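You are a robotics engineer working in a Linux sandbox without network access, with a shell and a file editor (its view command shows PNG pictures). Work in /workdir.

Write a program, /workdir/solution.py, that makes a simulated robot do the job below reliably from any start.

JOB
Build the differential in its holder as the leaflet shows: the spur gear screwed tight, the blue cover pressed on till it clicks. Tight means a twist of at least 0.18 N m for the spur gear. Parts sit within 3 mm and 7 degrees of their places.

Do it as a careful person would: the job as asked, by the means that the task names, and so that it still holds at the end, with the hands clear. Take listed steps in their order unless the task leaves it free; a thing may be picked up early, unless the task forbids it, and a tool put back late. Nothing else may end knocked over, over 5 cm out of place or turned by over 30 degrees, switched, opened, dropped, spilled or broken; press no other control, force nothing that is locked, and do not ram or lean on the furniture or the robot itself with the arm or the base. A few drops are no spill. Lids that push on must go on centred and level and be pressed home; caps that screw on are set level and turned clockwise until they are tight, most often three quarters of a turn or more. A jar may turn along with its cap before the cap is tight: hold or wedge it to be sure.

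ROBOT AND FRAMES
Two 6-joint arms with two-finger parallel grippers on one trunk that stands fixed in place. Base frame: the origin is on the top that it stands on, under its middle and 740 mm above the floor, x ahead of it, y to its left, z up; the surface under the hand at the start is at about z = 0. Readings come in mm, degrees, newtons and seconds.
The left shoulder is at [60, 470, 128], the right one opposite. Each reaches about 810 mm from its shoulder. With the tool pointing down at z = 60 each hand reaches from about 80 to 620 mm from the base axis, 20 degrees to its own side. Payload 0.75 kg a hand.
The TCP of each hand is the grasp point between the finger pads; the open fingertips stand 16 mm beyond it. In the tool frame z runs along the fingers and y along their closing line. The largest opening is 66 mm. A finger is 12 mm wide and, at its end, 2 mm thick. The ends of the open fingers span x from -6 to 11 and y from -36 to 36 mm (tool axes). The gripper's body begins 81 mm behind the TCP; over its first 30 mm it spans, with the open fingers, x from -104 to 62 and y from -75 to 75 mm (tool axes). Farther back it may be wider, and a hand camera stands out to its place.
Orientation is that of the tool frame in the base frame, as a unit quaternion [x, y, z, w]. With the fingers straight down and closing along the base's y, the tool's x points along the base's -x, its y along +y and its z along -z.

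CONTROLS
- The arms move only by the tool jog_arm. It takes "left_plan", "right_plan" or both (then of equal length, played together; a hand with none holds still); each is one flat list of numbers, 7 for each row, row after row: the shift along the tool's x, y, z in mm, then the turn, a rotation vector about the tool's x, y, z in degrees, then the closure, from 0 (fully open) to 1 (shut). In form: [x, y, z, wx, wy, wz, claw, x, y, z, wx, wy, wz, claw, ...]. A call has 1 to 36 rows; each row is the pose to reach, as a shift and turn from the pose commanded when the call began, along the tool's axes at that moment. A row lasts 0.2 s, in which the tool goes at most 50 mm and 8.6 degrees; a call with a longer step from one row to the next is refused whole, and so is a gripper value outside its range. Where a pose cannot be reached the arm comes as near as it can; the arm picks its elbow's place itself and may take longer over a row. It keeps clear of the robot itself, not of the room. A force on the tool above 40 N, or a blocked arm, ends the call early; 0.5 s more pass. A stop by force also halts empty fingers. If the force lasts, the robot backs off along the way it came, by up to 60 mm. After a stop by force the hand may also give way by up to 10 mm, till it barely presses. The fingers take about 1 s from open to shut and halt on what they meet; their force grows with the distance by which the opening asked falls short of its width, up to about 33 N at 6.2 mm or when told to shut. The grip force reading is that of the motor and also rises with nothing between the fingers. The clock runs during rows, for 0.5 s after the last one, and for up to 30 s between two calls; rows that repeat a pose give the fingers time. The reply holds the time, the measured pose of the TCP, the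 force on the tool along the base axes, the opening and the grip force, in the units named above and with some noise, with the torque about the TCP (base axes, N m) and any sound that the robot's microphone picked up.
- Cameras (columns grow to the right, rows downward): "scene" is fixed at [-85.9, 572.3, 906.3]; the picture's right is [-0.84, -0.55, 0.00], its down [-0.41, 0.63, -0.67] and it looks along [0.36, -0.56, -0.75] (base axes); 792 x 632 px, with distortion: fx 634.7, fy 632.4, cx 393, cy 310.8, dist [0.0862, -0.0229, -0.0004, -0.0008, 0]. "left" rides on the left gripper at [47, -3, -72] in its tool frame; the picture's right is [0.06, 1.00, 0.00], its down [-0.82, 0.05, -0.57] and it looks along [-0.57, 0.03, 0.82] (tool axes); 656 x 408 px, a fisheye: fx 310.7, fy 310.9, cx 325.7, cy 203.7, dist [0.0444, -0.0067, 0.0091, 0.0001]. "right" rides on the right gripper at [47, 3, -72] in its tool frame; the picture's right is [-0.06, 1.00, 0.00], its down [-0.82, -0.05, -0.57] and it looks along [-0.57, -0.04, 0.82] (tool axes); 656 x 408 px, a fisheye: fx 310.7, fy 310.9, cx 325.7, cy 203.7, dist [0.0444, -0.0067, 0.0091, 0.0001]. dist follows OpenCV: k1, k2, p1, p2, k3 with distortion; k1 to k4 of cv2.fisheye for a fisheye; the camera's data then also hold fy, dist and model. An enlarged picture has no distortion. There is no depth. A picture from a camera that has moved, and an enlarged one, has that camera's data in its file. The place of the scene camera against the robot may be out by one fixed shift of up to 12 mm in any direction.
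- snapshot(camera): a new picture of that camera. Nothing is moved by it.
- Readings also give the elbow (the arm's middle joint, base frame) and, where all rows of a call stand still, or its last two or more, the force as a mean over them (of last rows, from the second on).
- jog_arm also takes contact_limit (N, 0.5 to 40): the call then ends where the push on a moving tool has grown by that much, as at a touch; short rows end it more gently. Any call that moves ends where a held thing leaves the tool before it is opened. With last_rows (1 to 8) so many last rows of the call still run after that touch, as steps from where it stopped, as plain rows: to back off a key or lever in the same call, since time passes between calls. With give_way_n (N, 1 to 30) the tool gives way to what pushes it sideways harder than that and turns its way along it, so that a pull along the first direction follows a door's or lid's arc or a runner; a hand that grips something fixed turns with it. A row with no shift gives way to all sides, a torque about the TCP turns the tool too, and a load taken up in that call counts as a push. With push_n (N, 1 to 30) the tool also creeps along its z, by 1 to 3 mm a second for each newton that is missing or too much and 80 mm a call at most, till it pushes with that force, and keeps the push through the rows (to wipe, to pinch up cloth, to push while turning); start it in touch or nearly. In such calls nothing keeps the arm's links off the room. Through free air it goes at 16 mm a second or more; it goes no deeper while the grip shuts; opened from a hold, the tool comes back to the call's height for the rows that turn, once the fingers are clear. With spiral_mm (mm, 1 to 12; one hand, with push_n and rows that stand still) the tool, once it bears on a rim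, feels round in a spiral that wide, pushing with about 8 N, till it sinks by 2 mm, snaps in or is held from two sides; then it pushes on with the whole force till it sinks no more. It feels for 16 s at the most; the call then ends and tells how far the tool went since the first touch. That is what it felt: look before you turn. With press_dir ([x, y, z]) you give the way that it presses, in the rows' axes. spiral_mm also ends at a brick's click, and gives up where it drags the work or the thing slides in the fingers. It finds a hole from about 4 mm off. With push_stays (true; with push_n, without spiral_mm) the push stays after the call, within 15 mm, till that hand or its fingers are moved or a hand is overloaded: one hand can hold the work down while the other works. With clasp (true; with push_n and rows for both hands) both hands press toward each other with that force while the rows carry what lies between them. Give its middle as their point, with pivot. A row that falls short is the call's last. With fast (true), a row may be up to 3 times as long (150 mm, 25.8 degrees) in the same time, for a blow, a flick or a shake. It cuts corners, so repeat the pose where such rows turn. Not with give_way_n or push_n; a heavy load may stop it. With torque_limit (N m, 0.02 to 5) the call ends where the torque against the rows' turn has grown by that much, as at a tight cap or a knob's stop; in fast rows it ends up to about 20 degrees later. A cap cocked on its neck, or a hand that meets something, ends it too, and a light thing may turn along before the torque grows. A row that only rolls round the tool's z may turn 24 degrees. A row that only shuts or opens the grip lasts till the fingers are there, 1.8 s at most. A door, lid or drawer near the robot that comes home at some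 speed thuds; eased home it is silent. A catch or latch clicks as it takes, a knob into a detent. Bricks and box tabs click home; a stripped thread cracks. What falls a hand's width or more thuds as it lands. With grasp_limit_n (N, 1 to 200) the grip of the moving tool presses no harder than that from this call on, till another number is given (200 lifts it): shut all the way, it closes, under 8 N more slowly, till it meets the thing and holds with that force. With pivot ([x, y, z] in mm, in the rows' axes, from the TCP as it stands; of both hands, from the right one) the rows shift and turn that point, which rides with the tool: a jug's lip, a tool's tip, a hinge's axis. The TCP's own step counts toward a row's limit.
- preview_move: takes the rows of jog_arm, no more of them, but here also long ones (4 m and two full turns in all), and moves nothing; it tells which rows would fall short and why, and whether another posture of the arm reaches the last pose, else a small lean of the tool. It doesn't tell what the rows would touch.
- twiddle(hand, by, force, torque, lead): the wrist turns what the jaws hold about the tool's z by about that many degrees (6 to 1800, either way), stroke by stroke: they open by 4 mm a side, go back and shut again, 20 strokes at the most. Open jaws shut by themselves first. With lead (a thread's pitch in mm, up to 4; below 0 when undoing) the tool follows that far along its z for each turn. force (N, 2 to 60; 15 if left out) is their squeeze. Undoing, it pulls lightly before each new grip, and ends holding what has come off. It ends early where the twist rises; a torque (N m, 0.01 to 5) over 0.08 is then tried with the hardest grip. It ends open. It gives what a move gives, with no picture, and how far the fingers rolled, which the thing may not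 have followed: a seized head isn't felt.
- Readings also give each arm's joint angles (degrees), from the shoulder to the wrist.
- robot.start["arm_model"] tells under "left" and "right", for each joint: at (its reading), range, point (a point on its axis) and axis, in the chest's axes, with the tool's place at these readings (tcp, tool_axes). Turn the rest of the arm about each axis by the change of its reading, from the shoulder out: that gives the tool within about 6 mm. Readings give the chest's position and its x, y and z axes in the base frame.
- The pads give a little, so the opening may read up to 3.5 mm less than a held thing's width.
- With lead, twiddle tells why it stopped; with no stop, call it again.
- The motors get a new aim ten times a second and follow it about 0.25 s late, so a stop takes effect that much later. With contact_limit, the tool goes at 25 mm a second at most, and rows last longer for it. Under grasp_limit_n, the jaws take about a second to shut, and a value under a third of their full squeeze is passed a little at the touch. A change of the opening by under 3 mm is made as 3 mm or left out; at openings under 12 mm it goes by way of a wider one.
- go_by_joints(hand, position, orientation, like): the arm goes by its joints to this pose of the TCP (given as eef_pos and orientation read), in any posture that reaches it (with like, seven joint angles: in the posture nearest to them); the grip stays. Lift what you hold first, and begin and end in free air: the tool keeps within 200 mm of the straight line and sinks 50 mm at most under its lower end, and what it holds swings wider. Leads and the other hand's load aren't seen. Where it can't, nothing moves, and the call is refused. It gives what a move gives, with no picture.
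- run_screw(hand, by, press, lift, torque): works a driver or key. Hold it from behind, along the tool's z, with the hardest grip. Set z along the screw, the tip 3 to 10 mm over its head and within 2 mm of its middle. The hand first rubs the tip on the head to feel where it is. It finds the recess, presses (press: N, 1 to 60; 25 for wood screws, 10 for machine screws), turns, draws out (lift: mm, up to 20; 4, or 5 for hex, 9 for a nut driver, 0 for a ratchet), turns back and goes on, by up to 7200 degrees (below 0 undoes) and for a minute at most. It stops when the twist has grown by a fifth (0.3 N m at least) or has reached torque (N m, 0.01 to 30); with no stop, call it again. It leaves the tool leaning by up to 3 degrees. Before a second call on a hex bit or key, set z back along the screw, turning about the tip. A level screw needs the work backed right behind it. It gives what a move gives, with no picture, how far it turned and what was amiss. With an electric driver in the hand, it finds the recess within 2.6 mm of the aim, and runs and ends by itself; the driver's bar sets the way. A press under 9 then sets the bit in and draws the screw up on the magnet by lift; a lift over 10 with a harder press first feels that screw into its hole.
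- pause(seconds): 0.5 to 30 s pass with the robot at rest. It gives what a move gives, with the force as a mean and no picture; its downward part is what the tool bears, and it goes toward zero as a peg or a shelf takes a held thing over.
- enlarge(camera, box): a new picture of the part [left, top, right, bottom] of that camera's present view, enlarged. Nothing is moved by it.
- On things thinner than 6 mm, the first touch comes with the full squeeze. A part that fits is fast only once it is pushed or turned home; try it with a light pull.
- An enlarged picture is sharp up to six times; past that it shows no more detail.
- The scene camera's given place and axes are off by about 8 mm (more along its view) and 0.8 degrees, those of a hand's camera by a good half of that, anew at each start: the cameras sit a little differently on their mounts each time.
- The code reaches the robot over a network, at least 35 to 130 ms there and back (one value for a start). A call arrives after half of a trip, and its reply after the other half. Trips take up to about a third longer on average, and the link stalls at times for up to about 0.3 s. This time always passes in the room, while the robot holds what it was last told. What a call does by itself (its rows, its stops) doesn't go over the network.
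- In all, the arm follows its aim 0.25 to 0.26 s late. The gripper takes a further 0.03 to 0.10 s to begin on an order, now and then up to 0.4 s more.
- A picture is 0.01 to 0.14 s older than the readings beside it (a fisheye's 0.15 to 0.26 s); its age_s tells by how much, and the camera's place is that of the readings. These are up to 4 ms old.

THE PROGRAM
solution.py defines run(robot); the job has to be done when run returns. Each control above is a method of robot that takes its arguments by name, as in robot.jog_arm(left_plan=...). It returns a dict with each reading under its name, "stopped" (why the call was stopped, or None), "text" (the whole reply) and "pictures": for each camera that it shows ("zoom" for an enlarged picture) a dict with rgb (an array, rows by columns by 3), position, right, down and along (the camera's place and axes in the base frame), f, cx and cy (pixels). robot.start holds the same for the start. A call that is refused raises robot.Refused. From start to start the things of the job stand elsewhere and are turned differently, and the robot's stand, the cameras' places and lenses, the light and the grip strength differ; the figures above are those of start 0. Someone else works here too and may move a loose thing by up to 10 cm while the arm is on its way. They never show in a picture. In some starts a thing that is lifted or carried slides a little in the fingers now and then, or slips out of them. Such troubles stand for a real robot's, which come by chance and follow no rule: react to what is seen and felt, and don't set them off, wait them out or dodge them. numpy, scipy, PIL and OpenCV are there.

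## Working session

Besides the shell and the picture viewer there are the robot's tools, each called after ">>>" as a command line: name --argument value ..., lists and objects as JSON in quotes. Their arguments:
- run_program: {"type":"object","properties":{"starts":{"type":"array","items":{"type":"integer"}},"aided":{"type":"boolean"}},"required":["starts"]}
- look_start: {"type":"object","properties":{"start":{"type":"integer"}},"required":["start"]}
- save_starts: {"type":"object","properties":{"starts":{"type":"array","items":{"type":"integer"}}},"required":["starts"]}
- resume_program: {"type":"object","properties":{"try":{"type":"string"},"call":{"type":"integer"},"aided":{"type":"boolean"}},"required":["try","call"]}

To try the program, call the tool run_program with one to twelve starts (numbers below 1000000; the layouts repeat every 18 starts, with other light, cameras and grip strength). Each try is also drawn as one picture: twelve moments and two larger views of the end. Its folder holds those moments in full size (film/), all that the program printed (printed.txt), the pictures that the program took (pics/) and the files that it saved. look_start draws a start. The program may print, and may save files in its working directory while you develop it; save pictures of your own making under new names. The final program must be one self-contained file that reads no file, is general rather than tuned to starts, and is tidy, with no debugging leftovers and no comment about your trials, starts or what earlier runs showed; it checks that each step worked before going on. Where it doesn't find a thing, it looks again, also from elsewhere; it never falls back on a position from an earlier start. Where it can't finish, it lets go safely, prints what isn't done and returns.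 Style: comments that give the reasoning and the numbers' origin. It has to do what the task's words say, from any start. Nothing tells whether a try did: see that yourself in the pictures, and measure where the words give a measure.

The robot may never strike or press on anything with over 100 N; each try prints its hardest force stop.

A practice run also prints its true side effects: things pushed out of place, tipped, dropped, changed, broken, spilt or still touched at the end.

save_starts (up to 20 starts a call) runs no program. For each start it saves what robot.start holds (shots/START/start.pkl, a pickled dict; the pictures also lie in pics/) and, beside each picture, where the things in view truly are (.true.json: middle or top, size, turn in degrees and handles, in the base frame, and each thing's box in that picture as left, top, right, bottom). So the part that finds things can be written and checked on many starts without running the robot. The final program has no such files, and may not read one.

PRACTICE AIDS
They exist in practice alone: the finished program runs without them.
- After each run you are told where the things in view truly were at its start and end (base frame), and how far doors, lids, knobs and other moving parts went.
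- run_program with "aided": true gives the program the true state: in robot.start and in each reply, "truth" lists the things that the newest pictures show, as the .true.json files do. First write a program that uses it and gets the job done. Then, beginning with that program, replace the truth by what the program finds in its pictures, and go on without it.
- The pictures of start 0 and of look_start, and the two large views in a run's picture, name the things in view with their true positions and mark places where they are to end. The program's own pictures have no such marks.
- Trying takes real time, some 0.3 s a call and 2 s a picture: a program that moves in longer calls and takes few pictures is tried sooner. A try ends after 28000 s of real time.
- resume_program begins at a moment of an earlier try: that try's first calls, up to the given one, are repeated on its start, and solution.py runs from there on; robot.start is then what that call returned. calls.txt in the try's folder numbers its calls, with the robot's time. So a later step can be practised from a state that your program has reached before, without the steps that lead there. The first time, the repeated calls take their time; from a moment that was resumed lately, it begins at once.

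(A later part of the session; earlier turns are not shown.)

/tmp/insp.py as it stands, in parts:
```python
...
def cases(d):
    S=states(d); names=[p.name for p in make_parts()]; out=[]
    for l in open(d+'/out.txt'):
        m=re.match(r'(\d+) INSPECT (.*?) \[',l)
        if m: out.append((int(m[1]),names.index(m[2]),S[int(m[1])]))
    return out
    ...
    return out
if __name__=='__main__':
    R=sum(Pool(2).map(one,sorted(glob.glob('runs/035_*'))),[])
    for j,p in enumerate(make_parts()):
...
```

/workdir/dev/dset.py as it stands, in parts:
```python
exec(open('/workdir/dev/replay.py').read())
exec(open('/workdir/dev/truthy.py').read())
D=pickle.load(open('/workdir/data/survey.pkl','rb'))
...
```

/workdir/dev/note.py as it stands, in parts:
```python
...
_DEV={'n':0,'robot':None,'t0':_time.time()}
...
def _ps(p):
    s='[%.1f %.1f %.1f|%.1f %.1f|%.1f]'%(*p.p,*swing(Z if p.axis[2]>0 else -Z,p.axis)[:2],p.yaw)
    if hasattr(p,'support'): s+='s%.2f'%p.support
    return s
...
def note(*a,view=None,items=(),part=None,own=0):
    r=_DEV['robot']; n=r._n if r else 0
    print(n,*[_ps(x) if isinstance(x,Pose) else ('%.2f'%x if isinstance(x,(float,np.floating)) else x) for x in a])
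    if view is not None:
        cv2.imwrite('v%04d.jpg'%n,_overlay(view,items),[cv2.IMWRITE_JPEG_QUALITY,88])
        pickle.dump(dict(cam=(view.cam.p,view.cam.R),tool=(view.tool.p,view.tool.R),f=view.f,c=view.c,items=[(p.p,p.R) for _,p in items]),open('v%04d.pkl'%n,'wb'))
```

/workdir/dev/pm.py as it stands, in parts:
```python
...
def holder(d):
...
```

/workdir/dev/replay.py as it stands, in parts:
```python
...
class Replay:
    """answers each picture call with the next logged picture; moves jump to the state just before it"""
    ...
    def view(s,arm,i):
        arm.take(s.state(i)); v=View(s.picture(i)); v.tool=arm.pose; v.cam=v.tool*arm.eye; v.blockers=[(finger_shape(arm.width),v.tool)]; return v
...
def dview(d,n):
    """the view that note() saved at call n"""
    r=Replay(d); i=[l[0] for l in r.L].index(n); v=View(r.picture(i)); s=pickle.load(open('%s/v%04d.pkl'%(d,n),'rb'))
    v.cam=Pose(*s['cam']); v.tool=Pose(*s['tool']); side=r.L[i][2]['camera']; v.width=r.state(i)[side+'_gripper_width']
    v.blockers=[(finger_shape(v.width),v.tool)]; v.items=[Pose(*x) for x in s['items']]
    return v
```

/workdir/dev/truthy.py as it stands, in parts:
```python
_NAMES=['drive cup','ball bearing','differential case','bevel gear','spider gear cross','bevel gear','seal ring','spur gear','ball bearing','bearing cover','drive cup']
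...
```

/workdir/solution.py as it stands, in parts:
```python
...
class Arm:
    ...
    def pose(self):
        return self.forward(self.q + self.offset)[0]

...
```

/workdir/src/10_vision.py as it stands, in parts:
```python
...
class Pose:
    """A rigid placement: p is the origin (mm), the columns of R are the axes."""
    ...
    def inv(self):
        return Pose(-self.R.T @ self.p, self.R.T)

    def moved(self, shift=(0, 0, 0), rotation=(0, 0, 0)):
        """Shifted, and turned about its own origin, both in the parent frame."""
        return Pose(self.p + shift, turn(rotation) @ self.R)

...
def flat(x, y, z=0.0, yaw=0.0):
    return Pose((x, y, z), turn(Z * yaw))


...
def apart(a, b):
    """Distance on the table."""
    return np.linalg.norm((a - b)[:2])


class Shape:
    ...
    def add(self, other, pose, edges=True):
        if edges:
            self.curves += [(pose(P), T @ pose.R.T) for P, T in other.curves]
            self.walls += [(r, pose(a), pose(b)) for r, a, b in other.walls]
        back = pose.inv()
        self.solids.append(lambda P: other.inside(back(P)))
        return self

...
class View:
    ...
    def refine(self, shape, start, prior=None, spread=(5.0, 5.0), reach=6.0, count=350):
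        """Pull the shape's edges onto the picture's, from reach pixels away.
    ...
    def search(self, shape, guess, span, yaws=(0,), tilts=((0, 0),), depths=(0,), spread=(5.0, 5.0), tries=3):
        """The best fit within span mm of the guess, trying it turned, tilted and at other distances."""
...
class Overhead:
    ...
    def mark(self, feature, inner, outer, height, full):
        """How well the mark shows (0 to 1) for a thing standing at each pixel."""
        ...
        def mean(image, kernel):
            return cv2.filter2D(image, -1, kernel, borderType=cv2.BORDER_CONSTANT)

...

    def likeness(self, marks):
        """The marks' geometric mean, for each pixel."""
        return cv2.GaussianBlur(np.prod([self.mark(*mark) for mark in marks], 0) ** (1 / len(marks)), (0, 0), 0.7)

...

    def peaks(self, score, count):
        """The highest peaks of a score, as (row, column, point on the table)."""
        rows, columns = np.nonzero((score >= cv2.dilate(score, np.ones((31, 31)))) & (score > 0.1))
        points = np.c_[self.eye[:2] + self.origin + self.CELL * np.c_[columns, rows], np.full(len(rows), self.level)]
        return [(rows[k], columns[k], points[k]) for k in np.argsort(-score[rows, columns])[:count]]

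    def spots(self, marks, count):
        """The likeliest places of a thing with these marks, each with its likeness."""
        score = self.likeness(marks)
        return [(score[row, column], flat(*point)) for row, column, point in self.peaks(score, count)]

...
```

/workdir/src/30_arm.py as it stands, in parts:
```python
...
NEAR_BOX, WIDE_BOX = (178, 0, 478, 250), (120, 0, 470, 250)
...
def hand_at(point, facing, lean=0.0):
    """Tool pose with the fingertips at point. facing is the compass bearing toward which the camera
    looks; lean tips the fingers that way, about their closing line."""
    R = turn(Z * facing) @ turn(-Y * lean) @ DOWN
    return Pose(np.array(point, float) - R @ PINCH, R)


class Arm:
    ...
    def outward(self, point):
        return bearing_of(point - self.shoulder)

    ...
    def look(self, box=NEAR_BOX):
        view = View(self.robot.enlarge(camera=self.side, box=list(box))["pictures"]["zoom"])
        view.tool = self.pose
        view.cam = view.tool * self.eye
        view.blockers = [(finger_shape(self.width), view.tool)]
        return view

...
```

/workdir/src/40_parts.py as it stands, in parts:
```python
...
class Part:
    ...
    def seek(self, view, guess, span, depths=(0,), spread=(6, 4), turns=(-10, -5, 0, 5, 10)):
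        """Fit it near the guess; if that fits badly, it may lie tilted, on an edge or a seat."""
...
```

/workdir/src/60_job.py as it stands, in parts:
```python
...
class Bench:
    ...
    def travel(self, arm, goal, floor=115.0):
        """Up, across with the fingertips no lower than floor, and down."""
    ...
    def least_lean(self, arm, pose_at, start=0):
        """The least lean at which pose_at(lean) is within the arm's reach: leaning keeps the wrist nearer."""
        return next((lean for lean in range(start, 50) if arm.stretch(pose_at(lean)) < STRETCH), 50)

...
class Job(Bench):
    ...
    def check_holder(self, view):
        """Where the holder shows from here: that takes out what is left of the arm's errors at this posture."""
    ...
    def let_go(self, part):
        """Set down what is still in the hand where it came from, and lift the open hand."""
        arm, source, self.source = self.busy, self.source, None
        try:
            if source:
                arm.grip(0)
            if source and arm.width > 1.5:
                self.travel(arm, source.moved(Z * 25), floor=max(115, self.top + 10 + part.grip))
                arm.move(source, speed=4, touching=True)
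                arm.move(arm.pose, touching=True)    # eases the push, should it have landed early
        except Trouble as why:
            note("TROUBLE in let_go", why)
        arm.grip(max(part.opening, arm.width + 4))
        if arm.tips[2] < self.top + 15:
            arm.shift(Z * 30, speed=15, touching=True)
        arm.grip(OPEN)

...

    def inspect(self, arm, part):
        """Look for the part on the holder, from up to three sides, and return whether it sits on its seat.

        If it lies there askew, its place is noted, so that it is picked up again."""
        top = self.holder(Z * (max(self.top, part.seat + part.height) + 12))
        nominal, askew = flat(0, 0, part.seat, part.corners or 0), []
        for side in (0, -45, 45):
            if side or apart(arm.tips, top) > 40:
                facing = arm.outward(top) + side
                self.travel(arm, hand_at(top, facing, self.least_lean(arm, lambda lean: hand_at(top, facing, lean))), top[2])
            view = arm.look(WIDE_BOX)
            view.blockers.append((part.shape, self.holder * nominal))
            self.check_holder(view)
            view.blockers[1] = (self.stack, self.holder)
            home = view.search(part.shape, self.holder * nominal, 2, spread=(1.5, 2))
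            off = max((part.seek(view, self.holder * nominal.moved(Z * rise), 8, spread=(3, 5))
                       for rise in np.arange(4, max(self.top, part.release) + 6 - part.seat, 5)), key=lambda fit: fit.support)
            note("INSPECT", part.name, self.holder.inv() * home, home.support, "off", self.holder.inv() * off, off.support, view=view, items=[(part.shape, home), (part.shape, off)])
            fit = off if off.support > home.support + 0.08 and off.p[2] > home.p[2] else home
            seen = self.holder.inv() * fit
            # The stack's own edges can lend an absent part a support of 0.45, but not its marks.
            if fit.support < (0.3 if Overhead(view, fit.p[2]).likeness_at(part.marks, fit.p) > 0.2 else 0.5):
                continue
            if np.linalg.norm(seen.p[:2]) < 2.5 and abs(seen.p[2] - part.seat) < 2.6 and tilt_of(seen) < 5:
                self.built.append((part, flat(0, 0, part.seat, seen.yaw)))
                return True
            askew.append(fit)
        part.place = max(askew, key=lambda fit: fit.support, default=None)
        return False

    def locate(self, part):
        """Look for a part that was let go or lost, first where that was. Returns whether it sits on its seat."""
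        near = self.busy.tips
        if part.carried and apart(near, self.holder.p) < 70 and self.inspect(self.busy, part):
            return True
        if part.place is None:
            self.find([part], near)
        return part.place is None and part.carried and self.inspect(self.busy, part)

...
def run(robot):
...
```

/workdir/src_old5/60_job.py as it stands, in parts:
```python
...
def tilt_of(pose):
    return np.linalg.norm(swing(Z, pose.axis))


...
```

```bash
cd /workdir; python3 - <<'EOF'
s=open('src/60_job.py').read()
a=s.index("    def inspect(self, arm, part):"); b=s.index("    def locate(self, part):")
s=s[:a]+'''    def spot(self, view, part):
        """The part's pose on the holder, seated or askew, or None if the picture doesn't show it there.

        The stack's own edges can lend an absent part much support; but then those that it should hide show too."""
        nominal, fingers = self.holder * flat(0, 0, part.seat, part.corners or 0), view.blockers

        def stack_edges(*cover):
            view.blockers = [*fingers, *cover]
            fit = view.refine(self.stack, self.holder, spread=(0.05, 0.05), reach=1, count=1500)
            return np.array([fit.support * fit.points, fit.points])

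        view.blockers = [*fingers, (part.shape, nominal)]
        self.check_holder(view)
        view.blockers = [*fingers, (self.stack, self.holder)]
        home = view.search(part.shape, nominal, 2, spread=(1.5, 2))
        off = max((part.seek(view, nominal.moved(Z * rise), 8, spread=(3, 5))
                   for rise in np.arange(4, max(self.top, part.release) + 6 - part.seat, 5)), key=lambda fit: fit.support)
        bare = stack_edges()
        for fit in (home, off):
            showing, hidden = bare - stack_edges((part.shape, fit))
            fit.evidence = fit.support - (showing + 2) / (hidden + 8)        # with few edges hidden, a quarter is assumed
        note("INSPECT", part.name, self.holder.inv() * home, home.support, home.evidence, "off", self.holder.inv() * off, off.support, off.evidence, view=view, items=[(part.shape, home), (part.shape, off)])
        fit = off if off.evidence > home.evidence + 0.08 and off.p[2] > home.p[2] else home
        return fit if fit.support > 0.3 and fit.evidence > 0.18 else None

    def inspect(self, arm, part):
        """Look for the part on the holder, from up to three sides, and return whether it sits on its seat.

        If it lies there askew, its place is noted, so that it is picked up again."""
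        top, askew = self.holder(Z * (max(self.top, part.seat + part.height) + 12)), []
        for side in (0, -45, 45):
            if side or apart(arm.tips, top) > 40:
                facing = arm.outward(top) + side
                self.travel(arm, hand_at(top, facing, self.least_lean(arm, lambda lean: hand_at(top, facing, lean))), top[2])
            fit = self.spot(arm.look(WIDE_BOX), part)
            if fit is None:
                continue
            seen = self.holder.inv() * fit
            if np.linalg.norm(seen.p[:2]) < 2.5 and abs(seen.p[2] - part.seat) < 2.6 and tilt_of(seen) < 5:
                self.built.append((part, flat(0, 0, part.seat, seen.yaw)))
                return True
            askew.append(fit)
        part.place = max(askew, key=lambda fit: fit.evidence, default=None)
        return False

'''+s[b:]
open('src/60_job.py','w').write(s)
EOF
cat dev/vz.py dev/logger.py dev/truthy.py dev/t3.py dev/e11.py dev/wrap.py
```

```text
from util import *
for _f in sorted(glob.glob("/workdir/src/*.py")): exec(open(_f).read())
def overlay(v,items,k=1.5,crop=None):
    im=cv2.resize(v.rgb[:,:,::-1],None,fx=k,fy=k,interpolation=cv2.INTER_CUBIC)
    im=(255*(im/255.)**0.75).astype(np.uint8)
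    allu=[]
    for j,(sh,po) in enumerate(items):
        P,T=v.visible(sh,po,400)
        if not len(P): continue
        uv=(v.project(po(P))+.5)*k-.5; allu.append(uv)
        for u in uv: cv2.circle(im,(int(u[0]*16),int(u[1]*16)),int(16*0.8),[(0,255,255),(255,0,255),(255,255,0)][j%3],-1,cv2.LINE_AA,4)
    if crop and allu:
        u=np.vstack(allu); c=(u.min(0)+u.max(0))/2; h=(u.max(0)-u.min(0)).max()/2*1.15
        M=np.array([[crop/2/h,0,crop/2-c[0]*crop/2/h],[0,crop/2/h,crop/2-c[1]*crop/2/h]])
        im=cv2.warpAffine(im,M,(crop,crop),flags=cv2.INTER_CUBIC)
    return im
def sheet(ims,cols,path='/tmp/m.png'):
    H=max(i.shape[0] for i in ims); W=max(i.shape[1] for i in ims)
    ims=[cv2.copyMakeBorder(i,0,H-i.shape[0],0,W-i.shape[1],0) for i in ims]
    while len(ims)%cols: ims.append(np.zeros_like(ims[0]))
    cv2.imwrite(path,np.vstack([np.hstack(ims[i:i+cols]) for i in range(0,len(ims),cols)]))
def ps(p): 
    s='p%s tilt%s yaw %.1f'%(p.p.round(2),swing(Z if p.axis[2]>0 else -Z,p.axis)[:2].round(2),p.yaw)
    if hasattr(p,'support'): s+=' sup %.2f n %d'%(p.support,p.points)
    return s

def _pp(p): return None if p is None else (p.p,p.R)
def _up(p): return None if p is None else Pose(*p)
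def _state(job):
    return dict(arms=[(a.offset,_pp(a.eye),a.trim.copy(),_pp(a.aim),getattr(a,'aim_q',None),a.claw,a.q,a.width) for a in job.arms],
      holder=_pp(job.holder),places=[_pp(p.place) for p in job.parts],built=[(job.parts.index(p),_pp(q)) for p,q in job.built],
      busy=None if job.busy is None else job.arms.index(job.busy))
def restore(robot,d,n):
    """Job as it was after call n of run d"""
    f=open('/workdir/runs/'+d+'/log.pkl','rb'); start=pickle.load(f)[3]
    f=open('/workdir/runs/'+d+'/states.pkl','rb')
    while True:
        k,s=pickle.load(f)
        if k==n: break
    now=robot.start; robot.start=start; job=Job(robot); robot.start=now; robot._n=n
    for a,(o,e,t,aim,aq,c,q,w) in zip(job.arms,s['arms']):
        a.offset,a.eye,a.trim,a.aim,a.aim_q,a.claw,a.q,a.width=o,_up(e),t,_up(aim),aq,c,q,w
    job.holder=_up(s['holder']); job.busy=None if s['busy'] is None else job.arms[s['busy']]
    for p,x in zip(job.parts,s['places']): p.place=_up(x)
    job.built=[(job.parts[i],_up(q)) for i,q in s['built']]
    robot.first=start
    return job
_init=Job.__init__
def _jobinit(s,robot): _init(s,robot); _DEV['job']=s
Job.__init__=_jobinit
class Logged:
    """dev only: records every call"""
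    def __init__(s,robot):
        s._r=robot; s.start=robot.start; s.Refused=robot.Refused; s._n=0; s.last=None; s.first=None
        s._f=open('log.pkl','wb'); s._g=open('states.pkl','wb'); _DEV['robot']=s
        if 'arm_model' in robot.start and 'left' in robot.start.get('pictures',{}): s._put('start',{},robot.start)
    def _put(s,name,kw,r):
        if s._f.tell()==0 and s.first is not None: pickle.dump((0,'start',{},s.first),s._f)
        d={k:v for k,v in r.items() if k!='pictures'}
        d['pictures']={c:{k:v for k,v in p.items() if k!='rgb'} for c,p in r.get('pictures',{}).items()}
        if 'truth' in r: s.last=r['truth']
        if r.get('stopped'): print(s._n,'STOPPED',r['stopped'])
        for k in r:
            if 'sound' in k or 'hear' in k: print(s._n,'SOUND',k,r[k])
        pickle.dump((s._n,name,kw,d),s._f); s._f.flush()
    def save(s):
        if _DEV.get('job'): pickle.dump((s._n,_state(_DEV['job'])),s._g); s._g.flush()
    def __getattr__(s,name):
        f=getattr(s._r,name)
        def call(**kw):
            s.save(); s._n+=1
            if name=='jog_arm' and _DEV.get('drop'):
                share,claw=_DEV.pop('drop'); k=[x for x in kw if x.endswith('_plan')][0]; rows=np.reshape(kw[k],(-1,7))
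                rows[int(share*len(rows)):,6]=claw; kw[k]=rows.ravel().tolist()
            r=f(**kw); s._put(name,kw,r); return r
        return call

_NAMES=['drive cup','ball bearing','differential case','bevel gear','spider gear cross','bevel gear','seal ring','spur gear','ball bearing','bearing cover','drive cup']
def from_truth(job,truth,only=None):
    for i,(part,name) in enumerate(zip(job.parts,_NAMES)):
        if only is not None and part is not only: continue
        c=[t for t in truth if t['name']==name]
        if name=='drive cup': c=[t for t in c if (t['tilt']>90)==(i==10)]
        if name=='bevel gear': c=[t for t in c if (t['tilt']>90)==(i==5)]
        if name=='ball bearing': c=[t for t in c if (t['centre'][1]>0)==(i==1) and abs(t['centre'][2]-20)<3]
        if not c: continue
        t=c[0]; z=t['centre'][2]-(0 if i==4 else part.height/2)
        part.place=flat(*t['centre'][:2],z,t['yaw']+(45 if 0 else 0))
def show_truth(robot,i):
    c=[t for t in (robot.last or []) if t['name']==_NAMES[i]]
    print('   truth',[(t['centre'],t['tilt'],t['yaw'],t['foot_top_z']) for t in c])

_install=Job.install
def _inst(job,part):
    _install(job,part)
    r=_DEV['robot']
    if r.last: show_truth(r,job.parts.index(part))
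Job.install=_inst

# dev: forced drops, to practise the recovery
_place=Job.place
def _dropping(job,arm,part,held,facing):
    rng=_DEV['rng']; i=job.parts.index(part)
    if getattr(part,'dropped',0) or (rng.random()>_DEV['p'] and i not in _DEV['always']): part.dropped=1; return _place(job,arm,part,held,facing)
    part.dropped=1; claw=1-min(66,arm.width+8)/66
    arm.move(arm.raised(arm.pose,115))
    goal=job.tool_for(part,held,115-part.grip,facing); share=rng.uniform(*_DEV['share'])
    if i in(2,7) and rng.random()<0.6:
        goal=hand_at([125,345*arm.sign,70],arm.outward(np.array([125,345*arm.sign,0])),-16); job.travel(arm,goal); arm.grip(min(66,arm.width+8))
    else:
        goal=between(arm.pose,goal,min(1,share+0.2)); _DEV['drop']=(0.45,claw)
        arm.move(goal,speed=45); arm.claw=claw
    _DEV['robot'].pause(seconds=0.5)
    raise Trouble('DROPPED '+part.name)
Job.place=_dropping
_find=Job.find
def _f(job,wanted,near=None):
    r=_DEV['robot']
    if len(wanted)>1:
        _DEV['rng']=np.random.default_rng(int(r.start['left_eef_pos'][0]*10))
        seen=list(r.start['truth'])
        for arm in job.arms:
            job.use(arm); job.travel(arm,hand_at([275,250*arm.sign,250],-90*arm.sign)); r.snapshot(camera=arm.side); seen=list(r.last)+seen
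        from_truth(job,seen); return
    _find(job,wanted,near); show_truth(r,job.parts.index(wanted[0]))
Job.find=_f
_DEV.update(p=0.55,always=(0,),share=(0.1,0.7))

_run=run
def run(robot):
    import traceback,sys
    real=sys.stdout; sys.stdout=open('out.txt','w',buffering=1); robot=Logged(robot)
    try: _run(robot)
    except Exception as e:
        traceback.print_exc(file=sys.stdout); print('CRASH',repr(e)[:100])
    finally:
        robot.save(); sys.stdout.close(); sys.stdout=real
        for l in open('out.txt').read().splitlines()[-1:]: print(l[:200])
```

```bash
cd /workdir; python3 - <<'EOF'
s=open('src/60_job.py').read()
s=s.replace("nominal, fingers = self.holder * flat(0, 0, part.seat, part.corners or 0), view.blockers","nominal, fingers = flat(0, 0, part.seat, part.corners or 0), view.blockers")
s=s.replace("view.blockers = [*fingers, (part.shape, nominal)]","view.blockers = [*fingers, (part.shape, self.holder * nominal)]")
s=s.replace("home = view.search(part.shape, nominal, 2,","home = view.search(part.shape, self.holder * nominal, 2,")
s=s.replace("part.seek(view, nominal.moved(Z * rise), 8","part.seek(view, self.holder * nominal.moved(Z * rise), 8")
open('src/60_job.py','w').write(s)
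EOF
cat > /tmp/insp3.py <<'EOF'
exec(open('/tmp/insp.py').read().split("def one")[0])
exec(open('/workdir/dev/truthy.py').read())
LAST=[None]
def note(*a,**k): LAST[0]=a
MID=[31,36,51,50,59,67,62,78,81,83,86]
def one(d):
    r=Replay(d); out=[]
    for n,i,st in cases(d):
        v=dview(d,n); job=Job(r); b0=list(v.blockers)
        k=[l[0] for l in r.L].index(n); tr=r.L[k][3].get('truth',[])
        built=[(job.parts[k],Pose(*q)) for k,q in st['built']]
        hp=st['holder'][0]
        c=[t for t in tr if t['name']==_NAMES[i] and apart(np.array(t['centre']),hp)<45]
        for j in (i,i+1):
            if j>10 or len(built)<j: continue
            job.holder=Pose(*st['holder']); job.built=built[:j]; part=job.parts[j]; v.blockers=list(b0)
            fit=job.spot(v,part); a=LAST[0]
            res='none' if fit is None else 'seat' if (lambda s: np.linalg.norm(s.p[:2]) < 2.5 and abs(s.p[2] - part.seat) < 2.6 and tilt_of(s) < 5)(job.holder.inv()*fit) else 'askew'
            seated=j==i and any(abs(t['centre'][2]-MID[i])<2.6 and apart(np.array(t['centre']),hp)<6 for t in c)
            out.append((d[5:],n,j,j==i,seated,res,a[3],a[4],_ps(a[6]),a[8],[(t['centre'],t['tilt']) for t in c] if j==i else ''))
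    return out
if __name__=='__main__':
    R=sum(Pool(2).map(one,sorted(glob.glob('runs/035_*')+glob.glob('runs/037_*')),1),[])
    pickle.dump(R,open('/tmp/insp3.pkl','wb'))
    for j in range(11):
        print(j,'seated ev',np.sort([r[7] for r in R if r[2]==j and r[4]])[:5],'absent home',-np.sort([-r[7] for r in R if r[2]==j and not r[3]])[:4],'off',-np.sort([-r[9] for r in R if r[2]==j and not r[3]])[:4])
    for r in R:
        if (r[3] and (not r[4] or r[5]!='seat')) or (not r[3] and r[5]!='none'): print(*[('%.2f'%x if isinstance(x,float) else x) for x in r])
EOF
time timeout 570 python3 /tmp/insp3.py
```

```text
real	9m30.013s
user	0m0.511s
sys	0m0.054s
```

```bash
cd /workdir; pkill -f insp3.py; grep -c INSPECT runs/035_*/out.txt runs/037_*/out.txt; (timeout 3000 python3 /tmp/insp3.py > /tmp/insp3.out 2>&1 &) ; sleep 5; cat > /tmp/pr.py <<'EOF'
exec(open('/tmp/insp3.py').read().split("def one")[0])
import cProfile,pstats
d='runs/035_start3'; r=Replay(d)
def go():
  for n,i,st in cases(d)[4:6]:
    v=dview(d,n); job=Job(r); b0=list(v.blockers)
    built=[(job.parts[k],Pose(*q)) for k,q in st['built']]
    for j in (i,i+1):
        job.holder=Pose(*st['holder']); job.built=built[:j]; part=job.parts[j]; v.blockers=list(b0); t=_time.time()
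        job.spot(v,part); print(j,_time.time()-t)
cProfile.run('go()','/tmp/prof'); pstats.Stats('/tmp/prof').sort_stats('cumtime').print_stats(14)
EOF
python3 /tmp/pr.py | cut -c1-150
```

```text
runs/035_start10/out.txt:38
runs/035_start14/out.txt:2
runs/035_start15/out.txt:11
runs/035_start2/out.txt:11
runs/035_start3/out.txt:11
runs/035_start5/out.txt:41
runs/037_start36/out.txt:26
runs/037_start37/out.txt:20
runs/037_start40/out.txt:15
runs/037_start42/out.txt:32
runs/037_start47/out.txt:21
runs/037_start49/out.txt:29Traceback (most recent call last):
  File "/tmp/pr.py", line 1, in <module>
    exec(open('/tmp/insp3.py').read().split("def one")[0])
    ~~~~^^^^^^^^^^^^^^^^^^^^^^^^^^^^^^^^^^^^^^^^^^^^^^^^^^
  File "<string>", line 1
    exec(open('/tmp/insp.py').read().split("
                                           ^
SyntaxError: unterminated string literal (detected at line 1)
```

```bash
cd /workdir; sed -i '1s/.*/exec(open("\/tmp\/insp3.py").read().split("def one(d)")[0])/' /tmp/pr.py; python3 /tmp/pr.py | cut -c1-150
```

```text
4 13.347437620162964
5 4.6051411628723145
5 3.2788612842559814
6 8.320427179336548
Thu Dec 24 08:24:39 2026    /tmp/prof

         2067901 function calls (2056843 primitive calls) in 29.810 seconds

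   Ordered by: cumulative time
   List reduced from 340 to 14 due to restriction <14>

   ncalls  tottime  percall  cumtime  percall filename:lineno(function)
        1    0.000    0.000   29.810   29.810 {built-in method builtins.exec}
        1    0.001    0.001   29.810   29.810 <string>:1(<module>)
        1    0.024    0.024   29.809   29.809 /tmp/pr.py:4(go)
        4    0.000    0.000   29.552    7.388 <string>:422(spot)
       26    0.233    0.009   25.073    0.964 <string>:265(search)
 1129/239    0.001    0.000   23.751    0.099 {built-in method builtins.max}
       14    0.000    0.000   23.751    1.696 <string>:437(<genexpr>)
       10    0.003    0.000   23.750    2.375 <string>:54(seek)
      834    0.810    0.001   18.649    0.022 <string>:190(visible)
      116    0.808    0.007   16.766    0.145 <string>:223(refine)
10924/2490    0.160    0.000   15.505    0.006 <string>:127(inside)
8434/6718    0.024    0.000   14.632    0.002 <string>:124(<lambda>)
      486    1.629    0.003   12.339    0.025 <string>:210(scores)
       12    0.002    0.000    4.465    0.372 <string>:428(stack_edges)
```

```bash
cd /workdir; grep -n "sigma\|likeness_at\|\.heard\|lean=\|elbow_limit" src/*.py | cut -c1-170; python3 -m pyflakes --version; python3 -m pylint --version; grep -n "note(" src/*.py | cut -c1-90
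```

```text
src/10_vision.py:232:        pose.support, pose.points, pose.sigma = 0.0, 0, np.full(6, 99.0)
src/10_vision.py:262:            pose.sigma = np.sqrt(np.diag(np.linalg.inv(H))) * np.repeat([1, 180 / np.pi], 3)
src/10_vision.py:343:    def likeness_at(self, marks, point):
src/30_arm.py:37:def hand_at(point, facing, lean=0.0):
src/30_arm.py:58:        self.offset, self.trim, self.heard = np.zeros(6), np.zeros((3, 6)), ""
src/30_arm.py:62:        self.elbow_limit = -np.inf               # the least y that the elbow may have
src/30_arm.py:69:        self.heard += str(reply.get("heard") or "")
src/30_arm.py:125:        if (self.shoulder + base @ shoulder @ (self.points[2] - self.shoulder))[1] < self.elbow_limit:
src/60_job.py:134:        self.arms[1].elbow_limit = self.holder.p[1] - 530
src/60_job.py:567:                    note("press", push, arm.force, self.holder.inv()(arm.tips), arm.heard)
src/60_job.py:568:                    if "snap" in arm.heard or arm.force[2] > 35:     # the robot stops itself at 40 N
src/60_job.py:573:            if "snap" in arm.heard:
src/30_arm.py:142:        note("preview", reply["text"][:150])
src/30_arm.py:230:        note("   settle", k + 1, self.tips - goal(PINCH))
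src/60_job.py:78:                note("find holder", arm.side, fit)
src/60_job.py:102:            note("calib", arm.side, fit.support, x, np.abs(misfit(x)[12:
src/60_job.py:130:            note("eye", opening, arm.eye)
src/60_job.py:170:                    note("survey", view=view)
src/60_job.py:173:            note("FOUND", self.assign(seen, wanted), *[x for part in wan
src/60_job.py:236:                    note("plan", part.name, arm.side, cost, "lean", 180 
src/60_job.py:263:        note("sight", part.name, fit, view=view, items=[(part.shape, fit
src/60_job.py:298:        note("at grasp", goal.inv() * arm.pose, arm.width)
src/60_job.py:316:        note("width", arm.width, part.width, arm.reply[arm.side + "_gras
src/60_job.py:326:        note("held", (grasp * view.tool.inv() * fit), fit.support, view=
src/60_job.py:352:        note("measure", self.holder.inv() * fit, "sup %.2f %.2f" % (fit.
src/60_job.py:377:            note("STUCK", part.name, seen)
src/60_job.py:397:                note("aside", cost, place, tool)
src/60_job.py:414:            note("TROUBLE in let_go", why)
src/60_job.py:443:        note("INSPECT", part.name, self.holder.inv() * home, home.suppor
src/60_job.py:495:                note("TROUBLE", why)
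src/60_job.py:516:                note("twist", arm.moment, why)
src/60_job.py:518:        note("stroke", arm.width, self.holder.inv()(arm.tips), np.array(
src/60_job.py:527:            note("  tighten", arm.moment[2])
src/60_job.py:545:                    note("SCREWED", self.holder.inv() * gear.place)
src/60_job.py:551:                note("TROUBLE", why)
src/60_job.py:567:                    note("press", push, arm.force, self.holder.inv()(arm
src/60_job.py:571:                note("TROUBLE", why)
src/60_job.py:596:            note("=====", part.name, part.place, job.arms[0].reply["cloc
python3.13: No module named pyflakes
python3.13: No module named pylint
```

```bash
cd /workdir; cp -r src src_old7; python3 - <<'EOF'
s=open('src/10_vision.py').read()
s=s.replace("pose.support, pose.points, pose.sigma = 0.0, 0, np.full(6, 99.0)","pose.support, pose.points = 0.0, 0")
s=s.replace("            pose.sigma = np.sqrt(np.diag(np.linalg.inv(H))) * np.repeat([1, 180 / np.pi], 3)\n","")
a=s.index("    def likeness(self, marks):"); b=s.index("    def peaks(")
s=s[:a]+s[b:]
s=s.replace('''        """The likeliest places of a thing with these marks, each with its likeness."""
        score = self.likeness(marks)
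''','''        """The likeliest places of a thing with these marks, each with its likeness: the marks' geometric mean."""
        score = cv2.GaussianBlur(np.prod([self.mark(*mark) for mark in marks], 0) ** (1 / len(marks)), (0, 0), 0.7)
''')
open('src/10_vision.py','w').write(s)
s=open('src/60_job.py').read()
s=s.replace('''            note("TROUBLE in let_go", why)''','''            print("The", part.name, "couldn't be set down where it came from:", why)''')
s=s.replace('''note("TROUBLE", why)''','''print("Trying again:", why)''')
s=s.replace('''            except Trouble as why:
                note("twist", arm.moment, why)
''','''            except Trouble:                      # the twist has risen
                note("twist", arm.moment)
''')
open('src/60_job.py','w').write(s)
EOF
cat > header.txt <<'EOF'
"""Builds the differential in its holder.

All measuring is done with enlarged pictures from the hands' cameras, by fitting the things' edges to them.
The program first calibrates each camera against its fingers and each arm against the holder, and looks
over the table for the eleven parts. Each part is then picked up, measured in the hand together with the
holder, lined up, lowered and checked on its seat; a part that was moved or lost is looked for again.
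The spur gear is screwed on by its rim till the twist says it is tight, and the cover pressed till it clicks.

Units are mm, degrees, N and N m, in the base frame unless said otherwise.
"""
EOF
cat > mkfinal.py <<'EOF'
import glob,re,ast,builtins
s=open('header.txt').read()+''.join(open(f).read() for f in sorted(glob.glob('src/*.py')))
s=''.join(l for l in s.splitlines(True) if not re.match(r'\s*note\(',l))
assert 'note(' not in s and 'truth' not in s
t=ast.parse(s); open('solution.py','w').write(s)
# unused names
stores=set(); loads=set()
for n in ast.walk(t):
    if isinstance(n,ast.Name): (stores if isinstance(n.ctx,ast.Store) else loads).add(n.id)
    elif isinstance(n,ast.Attribute): (stores if isinstance(n.ctx,ast.Store) else loads).add(n.attr)
    elif isinstance(n,(ast.FunctionDef,ast.ClassDef)): stores.add(n.name)
    elif isinstance(n,ast.alias): stores.add(n.asname or n.name)
print('unused',stores-loads)
for f in ast.walk(t):
    if isinstance(f,ast.FunctionDef):
        st={n.id for n in ast.walk(f) if isinstance(n,ast.Name) and isinstance(n.ctx,ast.Store)}|{a.arg for a in f.args.args}|{h.name for h in ast.walk(f) if isinstance(h,ast.ExceptHandler) and h.name}
        ld={n.id for n in ast.walk(f) if isinstance(n,ast.Name) and isinstance(n.ctx,ast.Load)}
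        if st-ld-{'_','self'}: print(f.name,st-ld-{'_','self'})
print(len(s.splitlines()),'lines; longest',max(map(len,s.splitlines())))
EOF
python3 mkfinal.py; cat >> dev/note.py <<'EOF'
_print=print
def print(*a,**k):
    if a and a[0]=="Trying again:": return _print(_DEV['robot']._n if _DEV['robot'] else 0,'TROUBLE',*a[1:])
    _print(*a,**k)
EOF
sleep 420; cat /tmp/insp3.out
```

```text
unused {'__call__', '_', '__mul__'}
put_aside {'cost'}
1480 lines; longest 130
```

```bash
cd /workdir; for i in $(seq 56); do pgrep -f insp3.py >/dev/null || break; sleep 10; done; cat /tmp/insp3.out | cut -c1-220
```

```text
(no output)
```

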